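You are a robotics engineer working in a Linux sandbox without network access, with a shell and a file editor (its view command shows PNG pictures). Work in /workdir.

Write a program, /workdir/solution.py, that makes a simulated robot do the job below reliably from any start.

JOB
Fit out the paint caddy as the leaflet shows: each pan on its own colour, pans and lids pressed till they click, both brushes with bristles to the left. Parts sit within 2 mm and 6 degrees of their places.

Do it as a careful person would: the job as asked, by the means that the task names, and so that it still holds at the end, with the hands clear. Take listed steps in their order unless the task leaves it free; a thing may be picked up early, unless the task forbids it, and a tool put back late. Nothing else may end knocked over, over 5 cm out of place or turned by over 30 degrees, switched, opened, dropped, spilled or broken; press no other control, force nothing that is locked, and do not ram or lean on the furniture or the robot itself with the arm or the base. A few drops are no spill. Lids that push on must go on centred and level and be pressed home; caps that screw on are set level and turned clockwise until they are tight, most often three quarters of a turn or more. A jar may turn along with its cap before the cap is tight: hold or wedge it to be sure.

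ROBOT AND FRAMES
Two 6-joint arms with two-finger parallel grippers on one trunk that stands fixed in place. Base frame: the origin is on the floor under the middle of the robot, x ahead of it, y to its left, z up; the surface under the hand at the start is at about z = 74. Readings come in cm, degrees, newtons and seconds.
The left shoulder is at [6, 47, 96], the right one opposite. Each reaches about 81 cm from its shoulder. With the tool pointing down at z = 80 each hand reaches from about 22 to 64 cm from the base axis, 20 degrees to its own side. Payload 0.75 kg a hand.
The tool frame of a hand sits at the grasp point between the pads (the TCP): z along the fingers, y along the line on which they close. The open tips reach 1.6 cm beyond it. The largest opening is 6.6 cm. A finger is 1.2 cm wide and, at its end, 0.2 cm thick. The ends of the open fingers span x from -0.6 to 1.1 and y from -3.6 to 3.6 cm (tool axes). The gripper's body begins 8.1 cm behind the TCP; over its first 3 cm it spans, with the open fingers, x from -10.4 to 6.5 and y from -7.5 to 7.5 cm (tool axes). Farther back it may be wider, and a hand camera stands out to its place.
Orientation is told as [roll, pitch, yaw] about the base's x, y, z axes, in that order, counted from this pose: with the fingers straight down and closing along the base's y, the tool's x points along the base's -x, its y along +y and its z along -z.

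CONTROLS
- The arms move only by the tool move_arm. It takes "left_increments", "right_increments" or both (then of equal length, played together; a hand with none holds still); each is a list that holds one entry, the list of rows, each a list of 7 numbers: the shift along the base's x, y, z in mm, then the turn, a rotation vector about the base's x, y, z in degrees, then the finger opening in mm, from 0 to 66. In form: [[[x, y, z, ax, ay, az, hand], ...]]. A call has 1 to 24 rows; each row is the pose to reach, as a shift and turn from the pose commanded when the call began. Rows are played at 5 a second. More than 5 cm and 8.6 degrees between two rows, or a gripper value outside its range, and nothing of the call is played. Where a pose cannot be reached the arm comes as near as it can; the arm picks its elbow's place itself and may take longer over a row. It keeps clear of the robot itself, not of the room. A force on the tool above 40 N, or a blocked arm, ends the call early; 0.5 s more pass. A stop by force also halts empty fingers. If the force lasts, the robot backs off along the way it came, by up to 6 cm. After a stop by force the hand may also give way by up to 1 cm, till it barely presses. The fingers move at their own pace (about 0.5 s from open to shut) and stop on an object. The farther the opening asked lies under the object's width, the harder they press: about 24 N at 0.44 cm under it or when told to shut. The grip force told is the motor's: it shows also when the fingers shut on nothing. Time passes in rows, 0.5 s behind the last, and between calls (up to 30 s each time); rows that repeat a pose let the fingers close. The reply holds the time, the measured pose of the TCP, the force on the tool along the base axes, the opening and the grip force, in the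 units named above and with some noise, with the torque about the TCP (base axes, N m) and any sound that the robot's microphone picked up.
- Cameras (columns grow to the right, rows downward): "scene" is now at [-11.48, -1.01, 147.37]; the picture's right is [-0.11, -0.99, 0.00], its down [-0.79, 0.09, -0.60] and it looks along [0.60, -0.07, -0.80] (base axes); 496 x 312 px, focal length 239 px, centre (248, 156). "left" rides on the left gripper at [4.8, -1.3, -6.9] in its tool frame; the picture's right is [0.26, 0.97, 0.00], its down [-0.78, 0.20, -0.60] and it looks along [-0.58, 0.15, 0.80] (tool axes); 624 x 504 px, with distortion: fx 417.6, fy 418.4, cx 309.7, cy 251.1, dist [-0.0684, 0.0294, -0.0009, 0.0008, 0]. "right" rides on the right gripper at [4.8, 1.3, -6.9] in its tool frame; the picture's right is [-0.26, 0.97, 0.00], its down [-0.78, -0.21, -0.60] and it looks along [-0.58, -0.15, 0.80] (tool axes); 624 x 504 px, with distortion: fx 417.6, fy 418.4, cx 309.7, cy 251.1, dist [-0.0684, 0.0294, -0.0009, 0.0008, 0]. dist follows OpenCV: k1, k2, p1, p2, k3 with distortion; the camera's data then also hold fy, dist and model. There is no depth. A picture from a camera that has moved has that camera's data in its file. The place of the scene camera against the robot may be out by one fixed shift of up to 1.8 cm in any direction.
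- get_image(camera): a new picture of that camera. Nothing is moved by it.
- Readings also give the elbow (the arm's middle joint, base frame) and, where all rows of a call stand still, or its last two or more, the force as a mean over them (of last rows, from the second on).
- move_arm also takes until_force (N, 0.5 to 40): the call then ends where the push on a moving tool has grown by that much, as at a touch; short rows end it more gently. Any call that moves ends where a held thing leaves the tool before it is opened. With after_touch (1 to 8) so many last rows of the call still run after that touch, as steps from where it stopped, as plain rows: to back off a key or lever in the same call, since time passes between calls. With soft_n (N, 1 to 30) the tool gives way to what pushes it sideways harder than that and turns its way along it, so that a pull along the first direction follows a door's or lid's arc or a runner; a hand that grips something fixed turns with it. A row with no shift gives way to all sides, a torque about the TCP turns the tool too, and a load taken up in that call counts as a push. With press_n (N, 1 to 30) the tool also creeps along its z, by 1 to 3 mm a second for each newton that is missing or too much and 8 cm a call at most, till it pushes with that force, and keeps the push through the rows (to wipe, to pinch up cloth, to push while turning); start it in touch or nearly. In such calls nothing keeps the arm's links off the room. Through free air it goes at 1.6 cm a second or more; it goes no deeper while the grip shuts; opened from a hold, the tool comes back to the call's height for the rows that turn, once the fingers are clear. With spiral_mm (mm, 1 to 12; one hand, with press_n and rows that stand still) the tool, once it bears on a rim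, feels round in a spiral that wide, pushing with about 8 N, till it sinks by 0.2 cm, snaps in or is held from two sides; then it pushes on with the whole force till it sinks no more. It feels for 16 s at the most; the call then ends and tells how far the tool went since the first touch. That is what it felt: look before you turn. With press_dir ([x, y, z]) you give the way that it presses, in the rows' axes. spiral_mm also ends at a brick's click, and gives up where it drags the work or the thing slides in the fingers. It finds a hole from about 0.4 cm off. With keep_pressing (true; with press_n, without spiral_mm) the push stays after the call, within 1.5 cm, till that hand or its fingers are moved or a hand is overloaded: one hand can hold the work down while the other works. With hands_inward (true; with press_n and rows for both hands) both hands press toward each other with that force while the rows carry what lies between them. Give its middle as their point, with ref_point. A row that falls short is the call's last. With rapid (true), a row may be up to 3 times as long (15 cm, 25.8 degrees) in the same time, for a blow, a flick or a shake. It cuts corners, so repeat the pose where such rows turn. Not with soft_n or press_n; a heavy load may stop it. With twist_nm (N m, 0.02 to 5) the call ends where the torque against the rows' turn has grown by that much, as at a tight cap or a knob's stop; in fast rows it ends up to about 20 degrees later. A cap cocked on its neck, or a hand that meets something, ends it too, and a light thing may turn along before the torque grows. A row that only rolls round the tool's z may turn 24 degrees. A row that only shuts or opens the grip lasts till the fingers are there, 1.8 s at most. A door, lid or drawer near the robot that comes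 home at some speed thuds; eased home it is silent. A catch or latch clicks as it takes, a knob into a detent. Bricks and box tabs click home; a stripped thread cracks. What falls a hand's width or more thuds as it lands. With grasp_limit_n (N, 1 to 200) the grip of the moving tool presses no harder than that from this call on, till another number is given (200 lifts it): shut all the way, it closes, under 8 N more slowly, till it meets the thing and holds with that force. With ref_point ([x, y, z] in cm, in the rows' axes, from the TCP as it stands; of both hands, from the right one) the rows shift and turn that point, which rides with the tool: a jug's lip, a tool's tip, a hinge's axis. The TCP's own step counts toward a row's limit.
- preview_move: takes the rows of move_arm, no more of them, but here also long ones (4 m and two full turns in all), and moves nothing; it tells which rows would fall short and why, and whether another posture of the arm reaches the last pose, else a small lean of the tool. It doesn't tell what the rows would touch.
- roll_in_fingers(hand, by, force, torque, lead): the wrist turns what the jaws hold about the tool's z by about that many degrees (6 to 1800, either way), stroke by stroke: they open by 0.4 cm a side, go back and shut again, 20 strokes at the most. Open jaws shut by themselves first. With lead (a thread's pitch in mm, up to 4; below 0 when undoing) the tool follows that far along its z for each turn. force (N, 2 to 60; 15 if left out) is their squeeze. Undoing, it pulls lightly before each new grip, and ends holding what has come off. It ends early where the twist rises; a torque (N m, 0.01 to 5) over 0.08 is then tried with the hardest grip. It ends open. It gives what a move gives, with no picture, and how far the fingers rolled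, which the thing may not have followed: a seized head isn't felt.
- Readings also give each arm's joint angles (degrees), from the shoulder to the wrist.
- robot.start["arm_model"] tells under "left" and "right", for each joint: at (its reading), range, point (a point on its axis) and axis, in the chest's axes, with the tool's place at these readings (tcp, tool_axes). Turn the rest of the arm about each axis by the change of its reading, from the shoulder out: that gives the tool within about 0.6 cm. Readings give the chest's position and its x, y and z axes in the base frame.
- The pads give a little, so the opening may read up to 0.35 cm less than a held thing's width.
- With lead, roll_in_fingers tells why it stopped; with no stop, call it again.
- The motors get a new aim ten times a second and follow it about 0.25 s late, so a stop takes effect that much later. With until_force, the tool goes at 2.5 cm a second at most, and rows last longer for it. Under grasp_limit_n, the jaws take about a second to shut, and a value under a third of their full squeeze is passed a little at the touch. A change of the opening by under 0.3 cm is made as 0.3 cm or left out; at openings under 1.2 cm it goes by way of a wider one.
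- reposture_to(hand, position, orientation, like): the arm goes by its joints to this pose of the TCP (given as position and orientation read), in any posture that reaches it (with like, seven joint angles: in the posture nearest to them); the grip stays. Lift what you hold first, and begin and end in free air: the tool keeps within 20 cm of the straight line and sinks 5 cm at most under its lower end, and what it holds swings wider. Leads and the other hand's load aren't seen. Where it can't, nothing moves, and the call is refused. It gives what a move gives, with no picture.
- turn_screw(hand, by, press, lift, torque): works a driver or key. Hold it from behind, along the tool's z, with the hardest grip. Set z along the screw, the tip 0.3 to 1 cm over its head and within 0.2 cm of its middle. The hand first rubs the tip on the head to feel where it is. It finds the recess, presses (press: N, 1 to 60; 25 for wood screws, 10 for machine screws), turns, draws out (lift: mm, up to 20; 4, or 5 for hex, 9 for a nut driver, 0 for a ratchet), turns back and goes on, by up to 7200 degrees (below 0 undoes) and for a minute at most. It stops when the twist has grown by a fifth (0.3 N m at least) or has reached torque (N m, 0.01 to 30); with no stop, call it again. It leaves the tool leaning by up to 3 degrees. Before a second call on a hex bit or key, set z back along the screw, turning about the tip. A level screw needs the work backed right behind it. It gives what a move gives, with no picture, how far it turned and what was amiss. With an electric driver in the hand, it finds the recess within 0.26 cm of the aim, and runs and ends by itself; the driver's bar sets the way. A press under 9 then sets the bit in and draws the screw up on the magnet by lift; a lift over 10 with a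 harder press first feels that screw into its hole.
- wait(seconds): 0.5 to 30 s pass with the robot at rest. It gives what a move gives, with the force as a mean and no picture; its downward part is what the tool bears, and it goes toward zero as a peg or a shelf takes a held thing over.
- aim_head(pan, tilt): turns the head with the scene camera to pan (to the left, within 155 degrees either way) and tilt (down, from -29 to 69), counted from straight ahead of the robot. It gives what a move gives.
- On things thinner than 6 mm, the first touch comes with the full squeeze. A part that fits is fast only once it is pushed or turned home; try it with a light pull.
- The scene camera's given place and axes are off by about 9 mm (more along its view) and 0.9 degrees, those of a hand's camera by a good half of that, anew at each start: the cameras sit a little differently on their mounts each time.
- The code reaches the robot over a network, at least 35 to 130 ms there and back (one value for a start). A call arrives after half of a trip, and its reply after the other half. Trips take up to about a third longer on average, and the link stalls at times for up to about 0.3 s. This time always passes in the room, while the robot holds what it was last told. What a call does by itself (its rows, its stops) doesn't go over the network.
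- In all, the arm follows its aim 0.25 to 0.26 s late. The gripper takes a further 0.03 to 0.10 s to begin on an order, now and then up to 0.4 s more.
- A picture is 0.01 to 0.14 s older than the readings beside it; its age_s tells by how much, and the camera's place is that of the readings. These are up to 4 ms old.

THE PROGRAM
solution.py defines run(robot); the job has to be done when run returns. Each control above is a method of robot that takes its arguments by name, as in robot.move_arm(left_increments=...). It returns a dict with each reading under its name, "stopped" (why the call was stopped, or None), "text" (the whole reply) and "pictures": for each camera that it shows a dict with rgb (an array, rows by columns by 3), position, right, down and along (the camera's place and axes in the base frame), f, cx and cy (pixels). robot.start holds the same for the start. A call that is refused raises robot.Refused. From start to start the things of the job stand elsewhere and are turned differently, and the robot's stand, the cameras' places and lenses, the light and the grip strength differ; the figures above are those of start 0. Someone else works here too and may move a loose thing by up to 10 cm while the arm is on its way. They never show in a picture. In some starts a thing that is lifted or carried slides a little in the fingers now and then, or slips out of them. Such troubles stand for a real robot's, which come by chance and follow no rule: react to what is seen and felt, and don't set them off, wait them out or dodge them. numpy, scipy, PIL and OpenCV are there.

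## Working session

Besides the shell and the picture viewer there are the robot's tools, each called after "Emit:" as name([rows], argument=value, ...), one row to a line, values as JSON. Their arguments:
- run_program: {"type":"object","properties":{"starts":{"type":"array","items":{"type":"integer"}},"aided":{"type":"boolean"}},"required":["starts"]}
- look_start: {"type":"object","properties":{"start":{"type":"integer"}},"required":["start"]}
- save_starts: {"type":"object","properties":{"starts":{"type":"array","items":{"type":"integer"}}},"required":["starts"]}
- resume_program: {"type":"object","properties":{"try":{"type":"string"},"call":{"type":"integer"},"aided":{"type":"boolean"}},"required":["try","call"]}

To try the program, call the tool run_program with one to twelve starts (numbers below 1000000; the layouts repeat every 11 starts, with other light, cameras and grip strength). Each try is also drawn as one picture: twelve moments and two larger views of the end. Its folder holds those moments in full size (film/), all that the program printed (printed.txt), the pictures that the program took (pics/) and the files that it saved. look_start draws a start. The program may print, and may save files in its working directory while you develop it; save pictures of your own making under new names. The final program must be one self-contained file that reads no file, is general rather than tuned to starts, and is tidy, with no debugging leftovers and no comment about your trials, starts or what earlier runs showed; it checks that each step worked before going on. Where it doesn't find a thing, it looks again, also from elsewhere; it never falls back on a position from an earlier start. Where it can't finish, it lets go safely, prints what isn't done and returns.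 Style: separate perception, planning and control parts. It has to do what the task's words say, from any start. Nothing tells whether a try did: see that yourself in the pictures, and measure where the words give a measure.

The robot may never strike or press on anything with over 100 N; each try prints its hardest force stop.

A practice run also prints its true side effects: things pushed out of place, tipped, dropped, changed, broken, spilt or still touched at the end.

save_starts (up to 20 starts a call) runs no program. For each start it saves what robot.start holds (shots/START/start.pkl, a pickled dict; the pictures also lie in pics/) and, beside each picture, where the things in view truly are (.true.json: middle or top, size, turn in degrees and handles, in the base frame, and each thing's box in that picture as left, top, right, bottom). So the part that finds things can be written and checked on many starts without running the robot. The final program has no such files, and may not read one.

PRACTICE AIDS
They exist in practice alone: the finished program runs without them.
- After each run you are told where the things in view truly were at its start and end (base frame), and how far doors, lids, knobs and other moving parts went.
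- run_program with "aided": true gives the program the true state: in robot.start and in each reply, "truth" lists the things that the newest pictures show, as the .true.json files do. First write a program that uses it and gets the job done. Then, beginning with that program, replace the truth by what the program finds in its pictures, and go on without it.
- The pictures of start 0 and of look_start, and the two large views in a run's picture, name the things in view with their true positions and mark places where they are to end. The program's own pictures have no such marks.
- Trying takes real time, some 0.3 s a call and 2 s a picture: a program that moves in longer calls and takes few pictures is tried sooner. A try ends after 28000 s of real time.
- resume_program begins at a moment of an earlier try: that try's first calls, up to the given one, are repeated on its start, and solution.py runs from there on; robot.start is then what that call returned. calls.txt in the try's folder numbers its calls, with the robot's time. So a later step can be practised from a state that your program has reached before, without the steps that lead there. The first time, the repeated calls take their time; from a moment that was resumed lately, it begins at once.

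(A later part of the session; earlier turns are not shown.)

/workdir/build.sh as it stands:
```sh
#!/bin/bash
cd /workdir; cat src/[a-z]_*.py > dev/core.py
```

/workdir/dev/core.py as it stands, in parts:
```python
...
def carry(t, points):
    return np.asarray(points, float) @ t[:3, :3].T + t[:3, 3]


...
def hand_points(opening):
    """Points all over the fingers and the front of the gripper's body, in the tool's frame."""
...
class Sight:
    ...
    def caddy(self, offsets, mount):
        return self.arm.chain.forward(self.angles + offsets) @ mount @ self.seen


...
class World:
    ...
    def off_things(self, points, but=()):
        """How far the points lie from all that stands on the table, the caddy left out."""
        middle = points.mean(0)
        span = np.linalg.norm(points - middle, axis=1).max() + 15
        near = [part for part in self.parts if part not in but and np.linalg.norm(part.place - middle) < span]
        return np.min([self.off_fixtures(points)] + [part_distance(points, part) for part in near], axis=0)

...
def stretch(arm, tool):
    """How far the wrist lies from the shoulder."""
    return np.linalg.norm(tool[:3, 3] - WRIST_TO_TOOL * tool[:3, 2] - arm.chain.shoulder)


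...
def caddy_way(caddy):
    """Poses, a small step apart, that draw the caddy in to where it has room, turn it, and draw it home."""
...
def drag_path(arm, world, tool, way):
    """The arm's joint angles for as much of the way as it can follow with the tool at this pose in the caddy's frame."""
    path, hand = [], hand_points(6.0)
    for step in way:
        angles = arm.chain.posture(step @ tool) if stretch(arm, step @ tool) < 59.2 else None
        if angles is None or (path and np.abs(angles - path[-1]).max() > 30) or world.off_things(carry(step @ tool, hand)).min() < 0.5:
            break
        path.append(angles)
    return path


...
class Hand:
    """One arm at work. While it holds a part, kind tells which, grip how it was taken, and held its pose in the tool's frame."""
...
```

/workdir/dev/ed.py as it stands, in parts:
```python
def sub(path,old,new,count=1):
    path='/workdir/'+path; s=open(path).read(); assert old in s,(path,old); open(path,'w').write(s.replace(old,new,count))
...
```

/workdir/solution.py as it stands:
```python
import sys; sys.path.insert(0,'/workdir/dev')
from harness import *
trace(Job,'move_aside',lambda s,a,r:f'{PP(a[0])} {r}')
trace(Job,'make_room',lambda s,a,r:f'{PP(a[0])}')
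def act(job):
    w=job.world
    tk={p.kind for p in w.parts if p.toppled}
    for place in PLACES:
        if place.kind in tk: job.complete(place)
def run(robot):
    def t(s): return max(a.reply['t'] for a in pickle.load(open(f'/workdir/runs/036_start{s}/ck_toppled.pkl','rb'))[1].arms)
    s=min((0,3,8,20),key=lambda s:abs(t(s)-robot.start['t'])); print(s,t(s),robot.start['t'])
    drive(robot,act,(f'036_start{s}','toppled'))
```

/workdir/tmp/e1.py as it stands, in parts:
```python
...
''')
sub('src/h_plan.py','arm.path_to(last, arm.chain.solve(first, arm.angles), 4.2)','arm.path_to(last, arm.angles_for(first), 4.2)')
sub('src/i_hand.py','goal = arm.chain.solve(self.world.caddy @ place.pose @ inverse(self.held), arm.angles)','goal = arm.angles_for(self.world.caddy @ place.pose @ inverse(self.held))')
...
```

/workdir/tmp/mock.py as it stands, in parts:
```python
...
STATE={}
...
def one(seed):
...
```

```bash
cd /workdir && cat tmp/mock1.txt | cut -c1-120 | grep -i "not done\|not home" | head -12; time timeout 150 python3 tmp/mock.py 50 90 | cut -c1-200; cp dev/core.py solution.py; cp dev/core.py tmp/solution_038.py; rm -rf tmp/src_038; cp -r src tmp/src_038
```

```text
60 ['Giving up: stuck dish', 'Not done: dish'] [] picks 27 drags 1 ['dish', 'dish', 'dish'] [('dish', [78.1, -36.2], 123
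74 ['resort gold [68.8  9.2] lean 47 skew 0 7.6', 'Giving up: stuck dish', 'Not done: dish'] [] picks 25 drags 1 ['dish'
80 ['Trying again: the left arm cannot reach [47.7 28.6 76.2]', 'Giving up: no red shows anywhere', 'Not done: red'] [] 
101 ['Giving up: stuck dish', 'Not done: dish'] [] picks 27 drags 1 ['dish', 'dish', 'dish'] [('dish', [77.6, -32.2], -1
110 ['Trying again: the left arm cannot reach [53.6 30.1 76.1]', 'Giving up: no orange shows anywhere', 'Not done: orang
133 ['resort orange [76.5 34.9] lean 44 skew 37 9.5', 'Giving up: stuck lid', 'Not done: lid'] [] picks 27 drags 1 ['lid
163 ['Giving up: stuck teal', 'Giving up: stuck brush', 'Not done: teal, brush'] [] picks 27 drags 1 ['teal', 'teal', 't
166 ['Giving up: stuck brush', 'Not done: brush'] [] picks 27 drags 1 ['brush', 'brush', 'brush'] [('brush', [79.4, -41.
174 ['Giving up: stuck brush', 'Not done: brush'] [] picks 24 drags 1 ['brush', 'brush', 'brush'] [('brush', [77.4, -30.
50 ['resort teal [78.4 41.6] lean 47 skew 29 9.1', 'The caddy is fitted out.'] [] picks 24 drags 1 [] []
51 ['resort gold [72.  16.9] lean 47 skew 37 10.1', 'The caddy is fitted out.'] [] picks 25 drags 1 [] []
55 ['resort cup [67.4 -6.4] lean 47 skew 0 7.6', 'The caddy is fitted out.'] [] picks 25 drags 1 [] []
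56 ['resort teal [75.  22.7] lean 47 skew 8 8.6', 'The caddy is fitted out.'] [] picks 32 drags 1 [] []
57 ['caddy not home [52.63 -5.03] -92.92777008394937'] [] picks 2 drags 28 [] [('brush', [64.1, -37.8], 86, 22.5, np.float64(58.8)), ('brush', [68.5, -38.1], 86, 20.9, np.float64(63.1)), ('white', [54
60 ['Giving up: stuck dish', 'Not done: dish'] [] picks 27 drags 1 ['dish', 'dish', 'dish'] [('dish', [78.1, -36.2], 123, 7.4, np.float64(72.9))]
67 ['resort gold [66.2  5. ] lean 47 skew 15 9.5', 'The caddy is fitted out.'] [] picks 27 drags 1 [] []
72 ['resort black [74.  19.9] lean 50 skew 29 9.9', 'The caddy is fitted out.'] [] picks 30 drags 1 [] []
74 ['resort gold [68.8  9.2] lean 47 skew 0 7.6', 'Giving up: stuck dish', 'Not done: dish'] [] picks 25 drags 1 ['dish', 'dish', 'dish'] [('dish', [74.9, -20.7], 28, 5.4, np.float64(73.7))]
77 ['resort gold [71.5 14.5] lean 47 skew 0 7.6', 'The caddy is fitted out.'] [] picks 26 drags 1 [] []
bad 3 of 40 picks 25.075
real	2m21.382s
user	4m35.447s
sys	0m0.263s
```

```bash
cd /workdir && grep '^57 ' tmp/mock1.txt | cut -c1-200; cp tmp/solution_035.py dev/core.py; timeout 100 python3 tmp/mock.py 57 58 | cut -c1-1500; ./build.sh; cmp dev/core.py solution.py
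```

```text
57 ['caddy not home [52.63 -5.03] -92.92777008394937'] [] picks 2 drags 28 [] [('brush', [64.1, -37.8], 86, 22.5, np.float64(58.8)), ('brush', [68.5, -38.1], 86, 20.9, np.float64(63.1)), ('white', [54.1, 40.0], 18, 24.6, np.float64(48.6)), ('yellow', [46.8, 27.0], 19, 26.6, np.float64(45.4)), ('orange', [65.6, 16.8], 107, 7.9, np.float64(66.9)), ('red', [56.3, 20.2], 32, 17.1, np.float64(57.0)), ('pink', [74.0, 33.8], 43, 8.6, np.float64(69.2)), ('teal', [69.9, 42.1], 85, 17.4, np.float64(64.1)), ('green', [39.3, 24.7], 127, 22.3, np.float64(40.1)), ('gold', [67.7, 22.4], -145, 5.6, np.float64(66.5)), ('brown', [56.6, 47.2], 95, 27.9, np.float64(50.7)), ('black', [53.3, 35.2], 102, 22.6, np.float64(48.7)), ('dish', [33.4, -28.4], 54, 16.4, np.float64(33.2)), ('dish', [39.9, -37.4], -39, 22.9, np.float64(35.2)), ('cup', [45.9, -30.3], -99, 28.9, np.float64(43.3)), ('cup', [40.4, -29.7], -134, 23.4, np.float64(38.4)), ('lid', [47.8, -46.4], -108, 30.8, np.float64(41.8)), ('lid', [38.3, -23.6], -8, 21.3, np.float64(39.9)), ('purple', [31.5, 25.5], 50, 14.5, np.float64(33.4)), ('blue', [54.0, 28.5], 69, 19.7, np.float64(51.5))]
bad 1 of 1 picks 2.0
```

```bash
cd /workdir && cat > tmp/m57.py <<'EOF'
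import sys; sys.path.insert(0,'/workdir/tmp')
import mock
from mock import *
import core
_dp=core.drag_path; _d=Hand.drag; N=[0]
def dp(arm,world,tool,way):
    p=_dp(arm,world,tool,way)
    if STATE['mode']=='drag' and N[0]<3:
        k=min(len(p),len(way)-1); print('   in drag',arm.side,len(p),len(way),'stretch',[round(stretch(arm,s@tool),2) for s in way[:4]],world.off_things(carry(way[k]@tool,hand_points(6.0))).min(),file=sys.stderr)
    return p
core.drag_path=dp
def d(s,pinch):
    if N[0]<3:
        way=[s.world.caddy]+caddy_way(s.world.caddy)
        print('drag',s.arm.side,s.world.caddy[:2,3],pinch.firm,pinch.cost,pinch.tool[:3,3],len(_dp(s.arm,s.world,pinch.tool,way)),[round(stretch(s.arm,w@pinch.tool),2) for w in way[:4]],file=sys.stderr)
    _d(s,pinch); N[0]+=1
Hand.drag=d
print(one(57)[:2])
EOF
timeout 100 python3 tmp/m57.py 2>&1 | cut -c1-250
```

```text
drag right [52.63 -5.03] True 2.850367567584748 [-1.7  -0.32  1.28] 24 [np.float64(59.2), np.float64(58.86), np.float64(58.53), np.float64(58.22)]
   in drag right 0 24 stretch [np.float64(59.2), np.float64(58.86), np.float64(58.53), np.float64(58.22)] 13.814216580669171
drag right [52.63 -5.03] True 2.850367567584748 [-1.7  -0.32  1.28] 24 [np.float64(59.2), np.float64(58.86), np.float64(58.53), np.float64(58.22)]
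   in drag right 0 24 stretch [np.float64(59.2), np.float64(58.86), np.float64(58.53), np.float64(58.22)] 13.814216580669171
drag right [52.63 -5.03] True 2.850367567584748 [-1.7  -0.32  1.28] 24 [np.float64(59.2), np.float64(58.86), np.float64(58.53), np.float64(58.22)]
   in drag right 0 24 stretch [np.float64(59.2), np.float64(58.86), np.float64(58.53), np.float64(58.22)] 13.814216580669171
(57, ['caddy not home [52.63 -5.03] -92.92777008394937'])
```

```bash
cd /workdir && python3 - <<'EOF'
import sys; sys.path.insert(0,'/workdir/dev')
from ed import *
sub('src/h_plan.py','''if stretch(arm, step @ tool) < 59.2 else None''','''if stretch(arm, step @ tool) < 59.6 else None''')
EOF
./build.sh; timeout 100 python3 tmp/mock.py 57 59 | cut -c1-200; cp dev/core.py solution.py; cp dev/core.py tmp/solution_038.py; rm -rf tmp/src_038; cp -r src tmp/src_038; grep -n "open(\|pickle\|truth\|\.last = " solution.py
```

```text
bad 0 of 2 picks 25.5
768:        self.first, self.last = caddies[-1][int(split == 0)], caddies[-1][1]
```

Emit:
run_program(starts=[111,115,116,117,118,119,120,121,122,123,124,125])

```text
start 111: the program ran to its end; ended at 848 s after 505 calls; force stops 0; side effects: none; picture: runs/038_start111/film.png
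truly, at the start (base frame, cm): paint caddy middle [47.5, -4.2, 75.6], turned -82.0 degrees; steel water cup middle [65.2, -5.4, 75.8], turned 20.0 degrees; china mixing dish middle [51.0, -45.1, 74.9], turned 88.0 degrees; pocket brush middle [66.8, -31.8, 76.0], turned -158.0 degrees; steel water cup middle [40.8, -45.3, 75.8], turned -96.0 degrees; china mixing dish middle [63.2, -48.4, 74.9], turned -156.0 degrees; pocket brush middle [70.9, -30.0, 76.0], turned -158.0 degrees; white paint pan middle [52.7, 41.8, 74.8], turned -75.0 degrees; yellow paint pan middle [36.9, 32.4, 74.8], turned 85.0 degrees; orange paint pan middle [59.8, 28.2, 74.8], turned -119.0 degrees; red paint pan middle [58.0, 19.5, 74.8], turned -74.0 degrees; pink paint pan middle [60.2, 34.7, 74.8], turned -60.0 degrees; purple paint pan middle [33.5, 16.8, 74.8], turned 35.0 degrees; blue paint pan middle [46.5, 28.0, 74.8], turned 141.0 degrees; teal paint pan middle [68.2, 25.9, 74.8], turned 145.0 degrees; green paint pan middle [52.4, 23.2, 74.8], turned -156.0 degrees
truly, at the end (base frame, cm): paint caddy middle [33.8, 2.5, 75.6], turned -88.0 degrees; china mixing dish middle [32.3, -3.9, 76.2], turned 176.0 degrees; pocket brush middle [29.0, 7.8, 76.9], turned -179.0 degrees; china mixing dish middle [32.5, -9.7, 76.2], turned -46.0 degrees; pocket brush middle [26.0, 7.8, 76.9], turned -179.0 degrees; white paint pan middle [39.4, 16.0, 76.1], turned -88.0 degrees; yellow paint pan middle [39.5, 13.1, 76.1], turned 92.0 degrees; orange paint pan middle [39.5, 10.2, 76.1], turned 92.0 degrees; red paint pan middle [39.6, 7.3, 76.1], turned 92.0 degrees; pink paint pan middle [39.7, 4.4, 76.1], turned -88.0 degrees; purple paint pan middle [39.8, 1.5, 76.1], turned 92.0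 degrees; blue paint pan middle [33.4, 15.8, 76.1], turned 92.0 degrees; teal paint pan middle [33.5, 12.9, 76.1], turned 92.0 degrees; green paint pan middle [33.5, 10.0, 76.1], turned 92.0 degrees; gold paint pan middle [33.6, 7.1, 76.1], turned 92.0 degrees; brown paint pan middle [33.7, 4.2, 76.1], turned -88.0 degrees
The caddy is fitted out.

start 115: the program ran to its end; ended at 858 s after 494 calls; force stops 0; side effects: none; picture: runs/038_start115/film.png
truly, at the start (base frame, cm): paint caddy middle [47.8, 2.4, 75.6], turned 0.0 degrees; steel water cup middle [36.8, -34.2, 75.8], turned -126.0 degrees; china mixing dish middle [46.1, -41.6, 74.9], turned -141.0 degrees; pocket brush middle [66.4, -34.6, 76.0], turned -176.0 degrees; steel water cup middle [42.9, -12.2, 75.8], turned -103.0 degrees; china mixing dish middle [68.3, -21.6, 74.9], turned -25.0 degrees; pocket brush middle [70.8, -34.2, 76.0], turned -176.0 degrees; white paint pan middle [47.4, 31.3, 74.8], turned -138.0 degrees; yellow paint pan middle [21.2, 23.4, 74.8], turned 175.0 degrees; orange paint pan middle [45.0, 16.8, 74.8], turned 138.0 degrees; red paint pan middle [51.1, 17.4, 74.8], turned -114.0 degrees; pink paint pan middle [62.9, 37.5, 74.8], turned -37.0 degrees; purple paint pan middle [27.7, 7.7, 74.8], turned -100.0 degrees; blue paint pan middle [49.3, 25.3, 74.8], turned -86.0 degrees; teal paint pan middle [51.3, 36.9, 74.8], turned -107.0 degrees; green paint pan middle [35.6, 22.5, 74.8], turned 70.0 degrees
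truly, at the end (base frame, cm): paint caddy middle [34.2, 2.4, 75.6], turned -88.0 degrees; china mixing dish middle [32.8, -4.0, 76.2], turned -42.0 degrees; pocket brush middle [29.4, 7.7, 76.9], turned -178.0 degrees; steel water cup middle [40.4, -9.5, 77.1], turned -101.0 degrees; china mixing dish middle [33.0, -9.8, 76.2], turned 45.0 degrees; pocket brush middle [26.4, 7.5, 76.9], turned -178.0 degrees; white paint pan middle [39.7, 15.9, 76.1], turned 92.0 degrees; yellow paint pan middle [39.8, 13.0, 76.1], turned -88.0 degrees; orange paint pan middle [39.9, 10.1, 76.1], turned 92.0 degrees; red paint pan middle [40.0, 7.2, 76.1], turned -87.0 degrees; pink paint pan middle [40.1, 4.3, 76.1], turned -87.0 degrees; purple paint pan middle [40.2, 1.4, 76.1], turned 92.0 degrees; blue paint pan middle [33.7, 15.7, 76.1], turned -87.0 degrees; teal paint pan middle [33.8, 12.8, 76.1], turned -88.0 degrees; green paint pan middle [33.9, 9.9, 76.1], turned 92.0 degrees; gold paint pan middle [34.0, 7.0, 76.1], turned -87.0 degrees
The caddy is fitted out.

start 116: the program ran to its end; ended at 867 s after 500 calls; force stops 0; side effects: none; picture: runs/038_start116/film.png
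truly, at the start (base frame, cm): paint caddy middle [55.3, 1.1, 75.6], turned -6.0 degrees; steel water cup middle [67.1, -38.9, 75.8], turned 162.0 degrees; china mixing dish middle [66.2, -26.3, 74.9], turned 137.0 degrees; pocket brush middle [72.0, -26.3, 76.0], turned 177.0 degrees; steel water cup middle [56.1, -18.6, 75.8], turned 78.0 degrees; china mixing dish middle [64.1, -48.1, 74.9], turned -113.0 degrees; pocket brush middle [76.4, -26.5, 76.0], turned 177.0 degrees; white paint pan middle [43.5, 47.1, 74.8], turned 145.0 degrees; yellow paint pan middle [32.9, 33.0, 74.8], turned -106.0 degrees; orange paint pan middle [53.6, 30.4, 74.8], turned -123.0 degrees; red paint pan middle [59.4, 18.9, 74.8], turned 108.0 degrees; purple paint pan middle [32.1, 12.6, 74.8], turned 28.0 degrees; blue paint pan middle [53.9, 21.5, 74.8], turned 94.0 degrees; teal paint pan middle [63.8, 27.3, 74.8], turned 139.0 degrees; green paint pan middle [39.1, 24.6, 74.8], turned 71.0 degrees; gold paint pan middle [69.0, 21.3, 74.8], turned 78.0 degrees
truly, at the end (base frame, cm): paint caddy middle [33.3, 3.0, 75.6], turned -88.0 degrees; china mixing dish middle [31.9, -9.2, 76.2], turned -151.0 degrees; pocket brush middle [28.6, 8.3, 76.9], turned -179.0 degrees; china mixing dish middle [31.7, -3.5, 76.2], turned -6.0 degrees; pocket brush middle [25.4, 8.3, 76.9], turned -179.0 degrees; white paint pan middle [38.9, 16.4, 76.1], turned 92.0 degrees; yellow paint pan middle [39.0, 13.5, 76.1], turned -89.0 degrees; orange paint pan middle [39.0, 10.6, 76.1], turned 92.0 degrees; red paint pan middle [39.1, 7.7, 76.1], turned 91.0 degrees; pink paint pan middle [39.2, 4.8, 76.1], turned -89.0 degrees; purple paint pan middle [39.3, 1.9, 76.1], turned -88.0 degrees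; blue paint pan middle [32.9, 16.3, 76.1], turned 92.0 degrees; teal paint pan middle [33.0, 13.4, 76.1], turned 92.0 degrees; green paint pan middle [33.0, 10.5, 76.1], turned 92.0 degrees; gold paint pan middle [33.1, 7.6, 76.1], turned -89.0 degrees; brown paint pan middle [33.2, 4.7, 76.1], turned 92.0 degrees
The caddy is fitted out.

start 117: the program ran to its end; ended at 896 s after 526 calls; force stops 0; side effects: none; picture: runs/038_start117/film.png
truly, at the start (base frame, cm): paint caddy middle [55.1, -8.7, 75.6], turned 91.0 degrees; steel water cup middle [70.2, -23.7, 75.8], turned 44.0 degrees; china mixing dish middle [34.1, -37.4, 74.9], turned 84.0 degrees; pocket brush middle [61.1, -37.0, 76.0], turned 176.0 degrees; steel water cup middle [32.9, -11.6, 75.8], turned -121.0 degrees; china mixing dish middle [72.2, -54.4, 74.9], turned -156.0 degrees; pocket brush middle [65.5, -37.2, 76.0], turned 176.0 degrees; white paint pan middle [53.3, 33.0, 74.8], turned -120.0 degrees; yellow paint pan middle [44.9, 28.5, 74.8], turned -60.0 degrees; orange paint pan middle [63.2, 25.2, 74.8], turned -9.0 degrees; red paint pan middle [51.7, 12.4, 74.8], turned -102.0 degrees; pink paint pan middle [61.4, 33.0, 74.8], turned -48.0 degrees; purple paint pan middle [41.6, 10.5, 74.8], turned 91.0 degrees; blue paint pan middle [57.7, 18.8, 74.8], turned -104.0 degrees; teal paint pan middle [72.5, 29.0, 74.8], turned 168.0 degrees; green paint pan middle [45.6, 16.4, 74.8], turned 173.0 degrees
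truly, at the end (base frame, cm): paint caddy middle [33.6, 2.2, 75.6], turned -89.0 degrees; china mixing dish middle [32.0, -4.2, 76.2], turned 168.0 degrees; pocket brush middle [28.9, 7.7, 76.9], turned 2.0 degrees; steel water cup middle [39.5, -4.1, 77.1], turned -75.0 degrees; china mixing dish middle [32.1, -10.0, 76.2], turned -50.0 degrees; pocket brush middle [25.9, 7.6, 76.9], turned -179.0 degrees; white paint pan middle [39.3, 15.7, 76.1], turned 91.0 degrees; yellow paint pan middle [39.4, 12.8, 76.1], turned -89.0 degrees; orange paint pan middle [39.4, 9.9, 76.1], turned -89.0 degrees; red paint pan middle [39.5, 7.0, 76.1], turned -89.0 degrees; pink paint pan middle [39.5, 4.1, 76.1], turned -89.0 degrees; purple paint pan middle [39.6, 1.2, 76.1], turned 91.0 degrees; blue paint pan middle [33.3, 15.5, 76.1], turned -89.0 degrees; teal paint pan middle [33.4, 12.6, 76.1], turned 91.0 degrees; green paint pan middle [33.4, 9.7, 76.1], turned 91.0 degrees; gold paint pan middle [33.5, 6.8, 76.1], turned 91.0 degrees
The caddy is fitted out.

start 118: the program ran to its end; ended at 862 s after 509 calls; force stops 0; side effects: none; picture: runs/038_start118/film.png
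truly, at the start (base frame, cm): paint caddy middle [60.4, 2.0, 75.6], turned -88.0 degrees; steel water cup middle [41.3, -19.9, 75.8], turned 157.0 degrees; china mixing dish middle [52.3, -21.1, 74.9], turned 46.0 degrees; pocket brush middle [70.1, -30.9, 76.0], turned -178.0 degrees; steel water cup middle [43.0, -8.5, 75.8], turned 121.0 degrees; china mixing dish middle [41.0, -29.6, 74.9], turned -77.0 degrees; pocket brush middle [74.5, -30.7, 76.0], turned -178.0 degrees; white paint pan middle [48.8, 42.8, 74.8], turned 46.0 degrees; yellow paint pan middle [42.1, 33.9, 74.8], turned 111.0 degrees; orange paint pan middle [59.6, 29.0, 74.8], turned 102.0 degrees; red paint pan middle [46.2, 14.4, 74.8], turned -139.0 degrees; purple paint pan middle [37.1, 23.0, 74.8], turned -134.0 degrees; blue paint pan middle [47.7, 23.1, 74.8], turned -171.0 degrees; teal paint pan middle [66.3, 39.6, 74.8], turned -112.0 degrees; green paint pan middle [52.6, 22.9, 74.8], turned -106.0 degrees; gold paint pan middle [66.2, 26.6, 74.8], turned 158.0 degrees
truly, at the end (base frame, cm): paint caddy middle [33.8, 3.1, 75.6], turned -87.0 degrees; steel water cup middle [40.2, -8.8, 77.1], turned 169.0 degrees; china mixing dish middle [32.7, -9.2, 76.2], turned 65.0 degrees; pocket brush middle [29.0, 8.4, 76.9], turned -177.0 degrees; steel water cup middle [39.8, -3.0, 77.1], turned 153.0 degrees; china mixing dish middle [32.4, -3.4, 76.2], turned 18.0 degrees; pocket brush middle [25.8, 8.3, 76.9], turned -177.0 degrees; white paint pan middle [39.1, 16.7, 76.1], turned -87.0 degrees; yellow paint pan middle [39.2, 13.8, 76.1], turned 93.0 degrees; orange paint pan middle [39.4, 10.9, 76.1], turned 93.0 degrees; red paint pan middle [39.5, 8.0, 76.1], turned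 -87.0 degrees; pink paint pan middle [39.7, 5.1, 76.1], turned 93.0 degrees; purple paint pan middle [39.8, 2.2, 76.1], turned 93.0 degrees; blue paint pan middle [33.1, 16.4, 76.1], turned 93.0 degrees; teal paint pan middle [33.2, 13.5, 76.1], turned -87.0 degrees; green paint pan middle [33.4, 10.6, 76.1], turned -87.0 degrees
Trying again: the fingers did not close on the red
Trying again: a part is not where it was
The caddy is fitted out.

start 119: the program ran to its end; ended at 885 s after 504 calls; force stops 0; side effects: none; picture: runs/038_start119/film.png
truly, at the start (base frame, cm): paint caddy middle [43.9, -6.1, 75.6], turned 5.0 degrees; steel water cup middle [41.8, -47.2, 75.8], turned -104.0 degrees; china mixing dish middle [34.3, -41.7, 74.9], turned 108.0 degrees; pocket brush middle [64.4, -33.0, 76.0], turned 156.0 degrees; steel water cup middle [51.6, -33.1, 75.8], turned -165.0 degrees; china mixing dish middle [31.5, -28.7, 74.9], turned -88.0 degrees; pocket brush middle [68.5, -34.7, 76.0], turned 156.0 degrees; white paint pan middle [45.9, 39.9, 74.8], turned 176.0 degrees; yellow paint pan middle [29.8, 27.1, 74.8], turned -109.0 degrees; orange paint pan middle [55.6, 22.0, 74.8], turned 152.0 degrees; red paint pan middle [43.7, 9.3, 74.8], turned 23.0 degrees; pink paint pan middle [52.6, 40.2, 74.8], turned -37.0 degrees; purple paint pan middle [49.2, 15.7, 74.8], turned 163.0 degrees; blue paint pan middle [40.2, 16.8, 74.8], turned 0.0 degrees; teal paint pan middle [66.6, 32.6, 74.8], turned 106.0 degrees; green paint pan middle [43.4, 27.2, 74.8], turned 5.0 degrees
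truly, at the end (base frame, cm): paint caddy middle [33.4, 2.3, 75.6], turned -88.0 degrees; china mixing dish middle [31.9, -4.2, 76.2], turned -157.0 degrees; pocket brush middle [28.7, 7.7, 76.9], turned -179.0 degrees; china mixing dish middle [32.1, -9.9, 76.2], turned -74.0 degrees; pocket brush middle [25.6, 7.6, 76.9], turned 2.0 degrees; white paint pan middle [39.0, 15.8, 76.1], turned 91.0 degrees; yellow paint pan middle [39.0, 12.9, 76.1], turned -88.0 degrees; orange paint pan middle [39.1, 10.0, 76.1], turned 91.0 degrees; red paint pan middle [39.2, 7.1, 76.1], turned 92.0 degrees; pink paint pan middle [39.3, 4.2, 76.1], turned -88.0 degrees; purple paint pan middle [39.4, 1.3, 76.1], turned 92.0 degrees; blue paint pan middle [33.0, 15.6, 76.1], turned -88.0 degrees; teal paint pan middle [33.0, 12.7, 76.1], turned -88.0 degrees; green paint pan middle [33.1, 9.8, 76.1], turned -88.0 degrees; gold paint pan middle [33.2, 6.9, 76.1], turned 92.0 degrees; brown paint pan middle [33.3, 4.0, 76.1], turned 92.0 degrees
The caddy is fitted out.

start 120: the program ran to its end; ended at 1018 s after 577 calls; force stops 0; side effects: none; picture: runs/038_start120/film.png
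truly, at the start (base frame, cm): paint caddy middle [51.3, -2.5, 75.6], turned -2.0 degrees; steel water cup middle [41.4, -35.2, 75.8], turned -26.0 degrees; china mixing dish middle [28.3, -28.6, 74.9], turned 115.0 degrees; pocket brush middle [61.0, -35.0, 76.0], turned -172.0 degrees; steel water cup middle [66.6, -20.1, 75.8], turned 33.0 degrees; china mixing dish middle [75.0, -36.2, 74.9], turned -142.0 degrees; pocket brush middle [65.3, -34.3, 76.0], turned -172.0 degrees; white paint pan middle [53.2, 48.4, 74.8], turned -40.0 degrees; yellow paint pan middle [34.3, 32.1, 74.8], turned 162.0 degrees; orange paint pan middle [57.1, 30.4, 74.8], turned -132.0 degrees; red paint pan middle [55.6, 12.4, 74.8], turned -79.0 degrees; pink paint pan middle [56.2, 40.4, 74.8], turned 120.0 degrees; purple paint pan middle [41.6, 18.6, 74.8], turned 22.0 degrees; blue paint pan middle [51.0, 25.1, 74.8], turned -29.0 degrees; teal paint pan middle [74.1, 27.9, 74.8], turned -62.0 degrees; green paint pan middle [36.0, 14.8, 74.8], turned -43.0 degrees
truly, at the end (base frame, cm): paint caddy middle [33.4, 2.3, 75.6], turned -89.0 degrees; china mixing dish middle [31.7, -4.2, 76.2], turned -164.0 degrees; pocket brush middle [28.6, 7.7, 76.9], turned -180.0 degrees; china mixing dish middle [31.7, -9.8, 76.2], turned 14.0 degrees; pocket brush middle [25.6, 7.8, 76.9], turned -180.0 degrees; white paint pan middle [39.2, 15.7, 76.1], turned -89.0 degrees; yellow paint pan middle [39.2, 12.8, 76.1], turned 90.0 degrees; orange paint pan middle [39.2, 9.9, 76.1], turned 91.0 degrees; red paint pan middle [39.3, 7.0, 76.1], turned -90.0 degrees; pink paint pan middle [39.3, 4.1, 76.1], turned 91.0 degrees; purple paint pan middle [39.3, 1.2, 76.1], turned 91.0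 degrees; blue paint pan middle [33.2, 15.6, 76.1], turned -89.0 degrees; teal paint pan middle [33.2, 12.7, 76.1], turned 90.0 degrees; green paint pan middle [33.2, 9.8, 76.1], turned -90.0 degrees; gold paint pan middle [33.3, 6.9, 76.1], turned 91.0 degrees; brown paint pan middle [33.3, 4.0, 76.1], turned 91.0 degrees
Trying again: the right arm was stopped in row 4 (right hand): the held thing left the tool; the commanded pose is now the measured one
The caddy is fitted out.

start 121: the program ran to its end; ended at 919 s after 532 calls; force stops 0; side effects: none; picture: runs/038_start121/film.png
truly, at the start (base frame, cm): paint caddy middle [47.9, -3.4, 75.6], turned -95.0 degrees; steel water cup middle [47.0, -39.6, 75.8], turned -2.0 degrees; china mixing dish middle [48.0, -33.5, 74.9], turned 165.0 degrees; pocket brush middle [70.1, -23.8, 76.0], turned -178.0 degrees; steel water cup middle [48.1, -24.9, 75.8], turned 90.0 degrees; china mixing dish middle [53.0, -48.3, 74.9], turned 135.0 degrees; pocket brush middle [74.5, -23.5, 76.0], turned -178.0 degrees; white paint pan middle [46.8, 34.5, 74.8], turned -165.0 degrees; yellow paint pan middle [34.7, 33.8, 74.8], turned 124.0 degrees; orange paint pan middle [55.4, 21.3, 74.8], turned -80.0 degrees; red paint pan middle [47.8, 18.9, 74.8], turned 125.0 degrees; pink paint pan middle [48.4, 43.7, 74.8], turned -109.0 degrees; purple paint pan middle [37.7, 25.8, 74.8], turned 96.0 degrees; blue paint pan middle [63.0, 24.0, 74.8], turned -102.0 degrees; teal paint pan middle [54.1, 37.0, 74.8], turned 131.0 degrees; green paint pan middle [40.9, 20.0, 74.8], turned -86.0 degrees
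truly, at the end (base frame, cm): paint caddy middle [34.1, 2.8, 75.6], turned -87.0 degrees; china mixing dish middle [32.7, -3.7, 76.2], turned -152.0 degrees; pocket brush middle [29.1, 8.1, 76.9], turned 4.0 degrees; china mixing dish middle [33.0, -9.4, 76.2], turned -79.0 degrees; pocket brush middle [26.2, 7.8, 76.9], turned -177.0 degrees; white paint pan middle [39.3, 16.4, 76.1], turned 93.0 degrees; yellow paint pan middle [39.5, 13.5, 76.1], turned 93.0 degrees; orange paint pan middle [39.6, 10.6, 76.1], turned -87.0 degrees; red paint pan middle [39.8, 7.7, 76.1], turned 93.0 degrees; pink paint pan middle [39.9, 4.8, 76.1], turned 93.0 degrees; purple paint pan middle [40.1, 1.9, 76.1], turned 93.0 degrees; blue paint pan middle [33.4, 16.1, 76.1], turned -87.0 degrees; teal paint pan middle [33.5, 13.2, 76.1], turned 93.0 degrees; green paint pan middle [33.7, 10.3, 76.1], turned -87.0 degrees; gold paint pan middle [33.8, 7.4, 76.1], turned -87.0 degrees; brown paint pan middle [34.0, 4.5, 76.1], turned 93.0 degrees
Trying again: the fingers did not close on the caddy
Trying again: a part is not where it was
The caddy is fitted out.

start 122: the program ran to its end; ended at 916 s after 508 calls; force stops 1, the hardest at 44 N; side effects: none; picture: runs/038_start122/film.png
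truly, at the start (base frame, cm): paint caddy middle [47.5, -4.2, 75.6], turned -82.0 degrees; steel water cup middle [65.2, -5.4, 75.8], turned 20.0 degrees; china mixing dish middle [51.0, -45.1, 74.9], turned 88.0 degrees; pocket brush middle [66.8, -31.8, 76.0], turned -158.0 degrees; steel water cup middle [40.8, -45.3, 75.8], turned -96.0 degrees; china mixing dish middle [63.2, -48.4, 74.9], turned -156.0 degrees; pocket brush middle [70.9, -30.0, 76.0], turned -158.0 degrees; white paint pan middle [52.7, 41.8, 74.8], turned -75.0 degrees; yellow paint pan middle [36.9, 32.4, 74.8], turned 85.0 degrees; orange paint pan middle [59.8, 28.2, 74.8], turned -119.0 degrees; red paint pan middle [58.0, 19.5, 74.8], turned -74.0 degrees; pink paint pan middle [60.2, 34.7, 74.8], turned -60.0 degrees; purple paint pan middle [33.5, 16.8, 74.8], turned 35.0 degrees; blue paint pan middle [46.5, 28.0, 74.8], turned 141.0 degrees; teal paint pan middle [68.2, 25.9, 74.8], turned 145.0 degrees; green paint pan middle [52.4, 23.2, 74.8], turned -156.0 degrees
truly, at the end (base frame, cm): paint caddy middle [33.2, 2.7, 75.6], turned -88.0 degrees; china mixing dish middle [31.8, -3.8, 76.2], turned 176.0 degrees; pocket brush middle [28.4, 8.1, 76.9], turned -177.0 degrees; china mixing dish middle [32.0, -9.5, 76.2], turned -46.0 degrees; pocket brush middle [25.4, 7.9, 76.9], turned -178.0 degrees; white paint pan middle [38.7, 16.2, 76.1], turned -88.0 degrees; yellow paint pan middle [38.8, 13.3, 76.1], turned 92.0 degrees; orange paint pan middle [38.9, 10.4, 76.1], turned 92.0 degrees; red paint pan middle [39.0, 7.5, 76.1], turned 92.0 degrees; pink paint pan middle [39.1, 4.6, 76.1], turned -88.0 degrees; purple paint pan middle [39.2, 1.7, 76.1], turned 92.0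 degrees; blue paint pan middle [32.7, 16.0, 76.1], turned 92.0 degrees; teal paint pan middle [32.8, 13.1, 76.1], turned 92.0 degrees; green paint pan middle [32.9, 10.2, 76.1], turned 92.0 degrees; gold paint pan middle [33.0, 7.3, 76.1], turned 92.0 degrees; brown paint pan middle [33.1, 4.4, 76.1], turned -88.0 degrees
The caddy is fitted out.

start 123: the program ran to its end; ended at 895 s after 528 calls; force stops 0; side effects: none; picture: runs/038_start123/film.png
truly, at the start (base frame, cm): paint caddy middle [56.9, 8.0, 75.6], turned -88.0 degrees; steel water cup middle [38.5, 9.4, 75.8], turned -60.0 degrees; china mixing dish middle [37.1, -34.2, 74.9], turned 136.0 degrees; pocket brush middle [63.7, -23.0, 76.0], turned -168.0 degrees; steel water cup middle [53.5, -27.0, 75.8], turned -173.0 degrees; china mixing dish middle [39.9, -12.5, 74.9], turned -137.0 degrees; pocket brush middle [68.0, -22.0, 76.0], turned -168.0 degrees; white paint pan middle [51.0, 40.9, 74.8], turned -142.0 degrees; yellow paint pan middle [31.5, 32.2, 74.8], turned -125.0 degrees; orange paint pan middle [67.5, 32.6, 74.8], turned -11.0 degrees; red paint pan middle [55.5, 29.8, 74.8], turned 36.0 degrees; pink paint pan middle [63.9, 52.8, 74.8], turned -67.0 degrees; purple paint pan middle [39.5, 19.5, 74.8], turned -28.0 degrees; blue paint pan middle [57.8, 36.5, 74.8], turned 71.0 degrees; teal paint pan middle [69.8, 41.0, 74.8], turned 167.0 degrees; green paint pan middle [41.6, 32.6, 74.8], turned 165.0 degrees
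truly, at the end (base frame, cm): paint caddy middle [35.1, 2.7, 75.6], turned -88.0 degrees; steel water cup middle [41.1, -3.5, 77.1], turned -47.0 degrees; china mixing dish middle [33.6, -3.8, 76.2], turned -138.0 degrees; pocket brush middle [30.1, 8.0, 76.9], turned -178.0 degrees; steel water cup middle [41.3, -9.3, 77.1], turned -150.0 degrees; china mixing dish middle [33.8, -9.6, 76.2], turned -90.0 degrees; pocket brush middle [27.2, 8.0, 76.9], turned -178.0 degrees; white paint pan middle [40.4, 16.3, 76.1], turned 93.0 degrees; yellow paint pan middle [40.5, 13.4, 76.1], turned -88.0 degrees; orange paint pan middle [40.7, 10.5, 76.1], turned -88.0 degrees; red paint pan middle [40.8, 7.6, 76.1], turned -88.0 degrees; pink paint pan middle [40.9, 4.7, 76.1], turned -87.0 degrees; purple paint pan middle [41.0, 1.8, 76.1], turned -88.0 degrees; blue paint pan middle [34.4, 16.0, 76.1], turned -88.0 degrees; teal paint pan middle [34.6, 13.1, 76.1], turned 92.0 degrees; green paint pan middle [34.7, 10.2, 76.1], turned 93.0 degrees
The caddy is fitted out.

start 124: the program ran to its end; ended at 934 s after 519 calls; force stops 0; side effects: none; picture: runs/038_start124/film.png
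truly, at the start (base frame, cm): paint caddy middle [45.3, 10.9, 75.6], turned 35.0 degrees; steel water cup middle [47.5, -21.4, 75.8], turned 13.0 degrees; china mixing dish middle [58.8, -32.5, 74.9], turned 148.0 degrees; pocket brush middle [67.6, -14.2, 76.0], turned 149.0 degrees; steel water cup middle [36.8, -25.4, 75.8], turned -4.0 degrees; china mixing dish middle [30.5, -25.3, 74.9], turned 157.0 degrees; pocket brush middle [71.4, -16.4, 76.0], turned 149.0 degrees; white paint pan middle [54.9, 53.5, 74.8], turned -126.0 degrees; yellow paint pan middle [37.0, 41.2, 74.8], turned -53.0 degrees; orange paint pan middle [68.4, 40.6, 74.8], turned 175.0 degrees; red paint pan middle [47.4, 34.2, 74.8], turned 3.0 degrees; pink paint pan middle [72.3, 47.4, 74.8], turned -71.0 degrees; purple paint pan middle [32.3, 30.6, 74.8], turned 5.0 degrees; blue paint pan middle [53.5, 34.9, 74.8], turned 144.0 degrees; teal paint pan middle [55.7, 41.2, 74.8], turned -141.0 degrees; green paint pan middle [40.8, 36.0, 74.8], turned 53.0 degrees
truly, at the end (base frame, cm): paint caddy middle [33.5, 2.6, 75.6], turned -89.0 degrees; china mixing dish middle [32.1, -9.7, 76.2], turned -123.0 degrees; pocket brush middle [28.8, 8.0, 76.9], turned -179.0 degrees; china mixing dish middle [31.9, -3.8, 76.2], turned -125.0 degrees; pocket brush middle [25.7, 7.9, 76.9], turned -179.0 degrees; white paint pan middle [39.2, 16.0, 76.1], turned 91.0 degrees; yellow paint pan middle [39.2, 13.1, 76.1], turned -89.0 degrees; orange paint pan middle [39.3, 10.2, 76.1], turned 91.0 degrees; red paint pan middle [39.4, 7.3, 76.1], turned -89.0 degrees; pink paint pan middle [39.4, 4.4, 76.1], turned -89.0 degrees; purple paint pan middle [39.5, 1.5, 76.1], turned -89.0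 degrees; blue paint pan middle [33.2, 15.9, 76.1], turned 91.0 degrees; teal paint pan middle [33.2, 13.0, 76.1], turned 91.0 degrees; green paint pan middle [33.3, 10.1, 76.1], turned -89.0 degrees; gold paint pan middle [33.4, 7.2, 76.1], turned -89.0 degrees; brown paint pan middle [33.4, 4.3, 76.1], turned -89.0 degrees
The caddy is fitted out.

start 125: the program ran to its end; ended at 949 s after 535 calls; force stops 0; side effects: none; picture: runs/038_start125/film.png
truly, at the start (base frame, cm): paint caddy middle [55.0, 6.6, 75.6], turned -144.0 degrees; steel water cup middle [35.9, -16.9, 75.8], turned 168.0 degrees; china mixing dish middle [61.2, -25.5, 74.9], turned 18.0 degrees; pocket brush middle [67.5, -19.3, 76.0], turned 174.0 degrees; steel water cup middle [62.2, -13.9, 75.8], turned 2.0 degrees; china mixing dish middle [61.6, -40.9, 74.9], turned 108.0 degrees; pocket brush middle [71.9, -19.7, 76.0], turned 174.0 degrees; white paint pan middle [48.0, 59.9, 74.8], turned 67.0 degrees; yellow paint pan middle [38.0, 29.9, 74.8], turned -73.0 degrees; orange paint pan middle [67.1, 38.3, 74.8], turned -25.0 degrees; red paint pan middle [55.2, 28.8, 74.8], turned 7.0 degrees; pink paint pan middle [46.9, 45.0, 74.8], turned -108.0 degrees; purple paint pan middle [46.5, 25.8, 74.8], turned 94.0 degrees; blue paint pan middle [60.9, 32.6, 74.8], turned 113.0 degrees; teal paint pan middle [73.7, 45.5, 74.8], turned -55.0 degrees; green paint pan middle [44.7, 33.3, 74.8], turned -110.0 degrees
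truly, at the end (base frame, cm): paint caddy middle [33.2, 2.3, 75.6], turned -92.0 degrees; steel water cup middle [38.8, -4.4, 77.1], turned -168.0 degrees; china mixing dish middle [31.1, -9.9, 76.2], turned -47.0 degrees; pocket brush middle [28.8, 8.0, 76.9], turned 178.0 degrees; steel water cup middle [38.6, -10.1, 77.1], turned 68.0 degrees; china mixing dish middle [31.3, -4.0, 76.2], turned -169.0 degrees; pocket brush middle [25.8, 8.1, 76.9], turned 178.0 degrees; white paint pan middle [39.6, 15.4, 76.1], turned -92.0 degrees; yellow paint pan middle [39.5, 12.5, 76.1], turned -92.0 degrees; orange paint pan middle [39.4, 9.6, 76.1], turned -92.0 degrees; red paint pan middle [39.3, 6.7, 76.1], turned -92.0 degrees; pink paint pan middle [39.2, 3.8, 76.1], turned 88.0 degrees; purple paint pan middle [39.1, 0.9, 76.1], turned 88.0 degrees; blue paint pan middle [33.6, 15.6, 76.1], turned 88.0 degrees; teal paint pan middle [33.5, 12.7, 76.1], turned 88.0 degrees; green paint pan middle [33.4, 9.8, 76.1], turned -92.0 degrees
Trying again: the right arm was stopped in row 6 (right hand): the held thing left the tool; the commanded pose is now the measured one
Trying again: the left arm was stopped in row 6 (left hand): the held thing left the tool; the commanded pose is now the measured one
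Trying again: the fingers did not close on the brown
Trying again: a part is not where it was
The caddy is fitted out.
```

```bash
cd /workdir && cat tmp/ends.py; cat tmp/meas.py; ls runs/038_start120 runs/038_start120/film; python3 tmp/ends.py 038
```

```text
import sys,glob,cv2,numpy as np,json
run=sys.argv[1]; rows=[]
for d in sorted(glob.glob(f'/workdir/runs/{run}_start*')):
    pics=sorted(glob.glob(d+'/pics/*_right.png'),key=lambda p:int(p.split('/')[-1].split('_')[0]))
    f=cv2.imread(sorted(glob.glob(d+'/film/*.png'))[-1])
    h,w=f.shape[:2]
    crop=cv2.resize(f[int(h*.40):int(h*.64),int(w*.37):int(w*.61)],(312,252),interpolation=cv2.INTER_CUBIC)
    cv2.putText(crop,d[-2:] if d[-3]=='t' else d[-3:],(4,18),0,.6,(0,255,255),2)
    rows.append(np.hstack([crop]+[cv2.resize(cv2.imread(p),(312,252),interpolation=cv2.INTER_AREA) for p in (pics[-3],pics[-1])]))
if len(rows)%2: rows.append(rows[0]*0)
cv2.imwrite('/workdir/tmp/a.png',np.vstack([np.hstack(rows[i:i+2]) for i in range(0,len(rows),2)]))
import sys; sys.path.insert(0,'/workdir/dev')
from rec import *
# caddy x,y,yaw ; pans (white.. in order) ; dishes ; cups ; brushes   (typed from the run's reply)
D={
91:((33.6,2.7,-90),[(39.6,16.0),(39.6,13.1),(39.6,10.2),(39.6,7.3),(39.5,4.4),(39.5,1.5),(33.6,16.0),(33.6,13.1),(33.6,10.2)],[(31.7,-9.4),(31.8,-3.7)],[(39.3,-9.5),(39.3,-3.7)],[(29.0,8.3),(25.9,8.4)]),
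92:((33.7,2.0,-89),[(39.4,15.4),(39.4,12.5),(39.5,9.6),(39.6,6.7),(39.6,3.8),(39.7,.9),(33.4,15.3),(33.4,12.4),(33.5,9.5),(33.6,6.6)],[(32.2,-10.2),(32.1,-4.4)],[(39.5,-4.3)],[(29.0,7.5),(26.0,7.3)]),
93:((34.0,2.2,-89),[(39.7,15.6),(39.7,12.7),(39.8,9.8),(39.9,6.9),(39.9,4.0),(40.0,1.1),(33.7,15.5),(33.7,12.6),(33.8,9.7),(33.9,6.8)],[(32.4,-4.2),(32.5,-10.1)],[(40.0,-10.0)],[(29.2,7.5),(26.2,7.6)]),
94:((33.7,2.8,-87),[(39.0,16.4),(39.1,13.5),(39.3,10.6),(39.4,7.7),(39.6,4.8),(39.7,1.9),(33.0,16.1),(33.1,13.2),(33.3,10.3),(33.4,7.4),(33.6,4.5)],[(32.6,-9.4),(32.3,-3.7)],[],[(28.8,8.0),(25.8,8.0)]),
95:((33.8,2.3,-87),[(39.2,15.9),(39.3,13.0),(39.4,10.1),(39.5,7.2),(39.7,4.3),(39.8,1.4),(33.2,15.6),(33.3,12.7),(33.4,9.8)],[(32.4,-4.1),(32.7,-9.9)],[(40.1,-9.6),(39.9,-3.8)],[(29.0,7.7),(25.9,7.5)]),
96:((33.4,3.1,-89),[(39.1,16.5),(39.1,13.6),(39.2,10.7),(39.3,7.8),(39.4,4.9),(39.4,2.0),(33.1,16.4),(33.1,13.5),(33.2,10.6)],[(32.1,-9.2),(31.9,-3.3)],[(39.5,-8.9),(39.3,-3.2)],[(28.7,8.5),(25.7,8.4)]),
97:((33.4,2.6,-86),[(38.4,16.3),(38.6,13.4),(38.8,10.5),(39.0,7.6),(39.2,4.7),(39.4,1.8),(32.4,15.9),(32.6,13.0),(32.8,10.1)],[(32.1,-3.9),(32.5,-9.7)],[(39.6,-3.4),(40.0,-9.2)],[(28.4,7.9),(25.4,7.6)]),
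98:((33.0,1.7,-93),[(39.6,14.7),(39.4,11.8),(39.3,8.9),(39.1,6.0),(39.0,3.1),(38.9,.2),(33.6,15.0),(33.4,12.1),(33.3,9.2)],[(30.9,-4.5),(30.6,-10.4)],[(38.4,-4.9),(38.1,-10.8)],[(28.6,7.4),(25.6,7.6)]),
99:((33.9,2.7,-93),[(40.5,15.7),(40.4,12.8),(40.2,9.9),(40.1,7.0),(40.0,4.1),(39.8,1.2),(34.5,16.0),(34.4,13.1),(34.2,10.2),(34.1,7.3)],[(31.9,-3.6),(31.6,-9.3)],[(39.1,-9.7)],[(29.6,8.5),(26.5,8.6)]),
100:((34.0,2.0,-87),[(39.2,15.6),(39.4,12.7),(39.6,9.8),(39.7,6.9),(39.9,4.0),(40.1,1.1),(33.2,15.3),(33.4,12.4),(33.6,9.5),(33.7,6.6),(33.9,3.7)],[(32.7,-4.5),(33.0,-10.3)],[],[(29.2,7.2),(26.1,7.1)]),
101:((34.7,2.4,-88),[(40.2,15.9),(40.3,13.0),(40.4,10.1),(40.5,7.2),(40.6,4.3),(40.7,1.4),(34.2,15.7),(34.3,12.8),(34.4,9.9)],[(33.2,-4.1),(33.4,-9.9)],[(40.7,-3.8),(40.9,-9.6)],[(29.9,7.7),(26.9,7.7)]),
102:((33.7,2.5,-90),[(39.7,15.8),(39.7,12.9),(39.7,10.0),(39.7,7.1),(39.7,4.2),(39.7,1.3),(33.7,15.8),(33.7,12.9),(33.7,10.0)],[(32.0,-9.7),(32.0,-3.9)],[(39.4,-9.8),(39.5,-3.9)],[(29.1,8.0),(26.0,8.0)]),
}
for s,(c,pans,dishes,cups,brushes) in D.items():
    S=np.array([SLOTS[k] for k in COLOURS[:len(pans)]])
    def loc(v,p): return carry(inverse(flat_pose(v[0],v[1],0,v[2])),np.c_[np.array(p).reshape(-1,2),np.zeros(len(p))])[:,:2]
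    v=least_squares(lambda v: np.r_[(loc(v,pans)-S).ravel(),v[:2]-np.array(c[:2])],c).x
    near=lambda p,T:[min((q-np.array(T)),key=np.linalg.norm) for q in loc(v,p)]
    print(s,'pans',np.abs(loc(v,pans)-S).max().round(2),'dish',[round(float(np.linalg.norm(x)),2) for x in near(dishes,WELLS['dish'])],'cup',[round(float(np.linalg.norm(x)),2) for x in near(cups,WELLS['cup'])],'brush',np.array(near(brushes,CLIPS)).ravel())
runs/038_start120:
calls.txt
film
film.png
pics
printed.txt
solution.py

runs/038_start120/film:
00_0s.png
01_43s.png
02_84s.png
03_115s.png
04_170s.png
05_239s.png
06_337s.png
07_467s.png
08_646s.png
09_759s.png
10_888s.png
11_1018s.png
```

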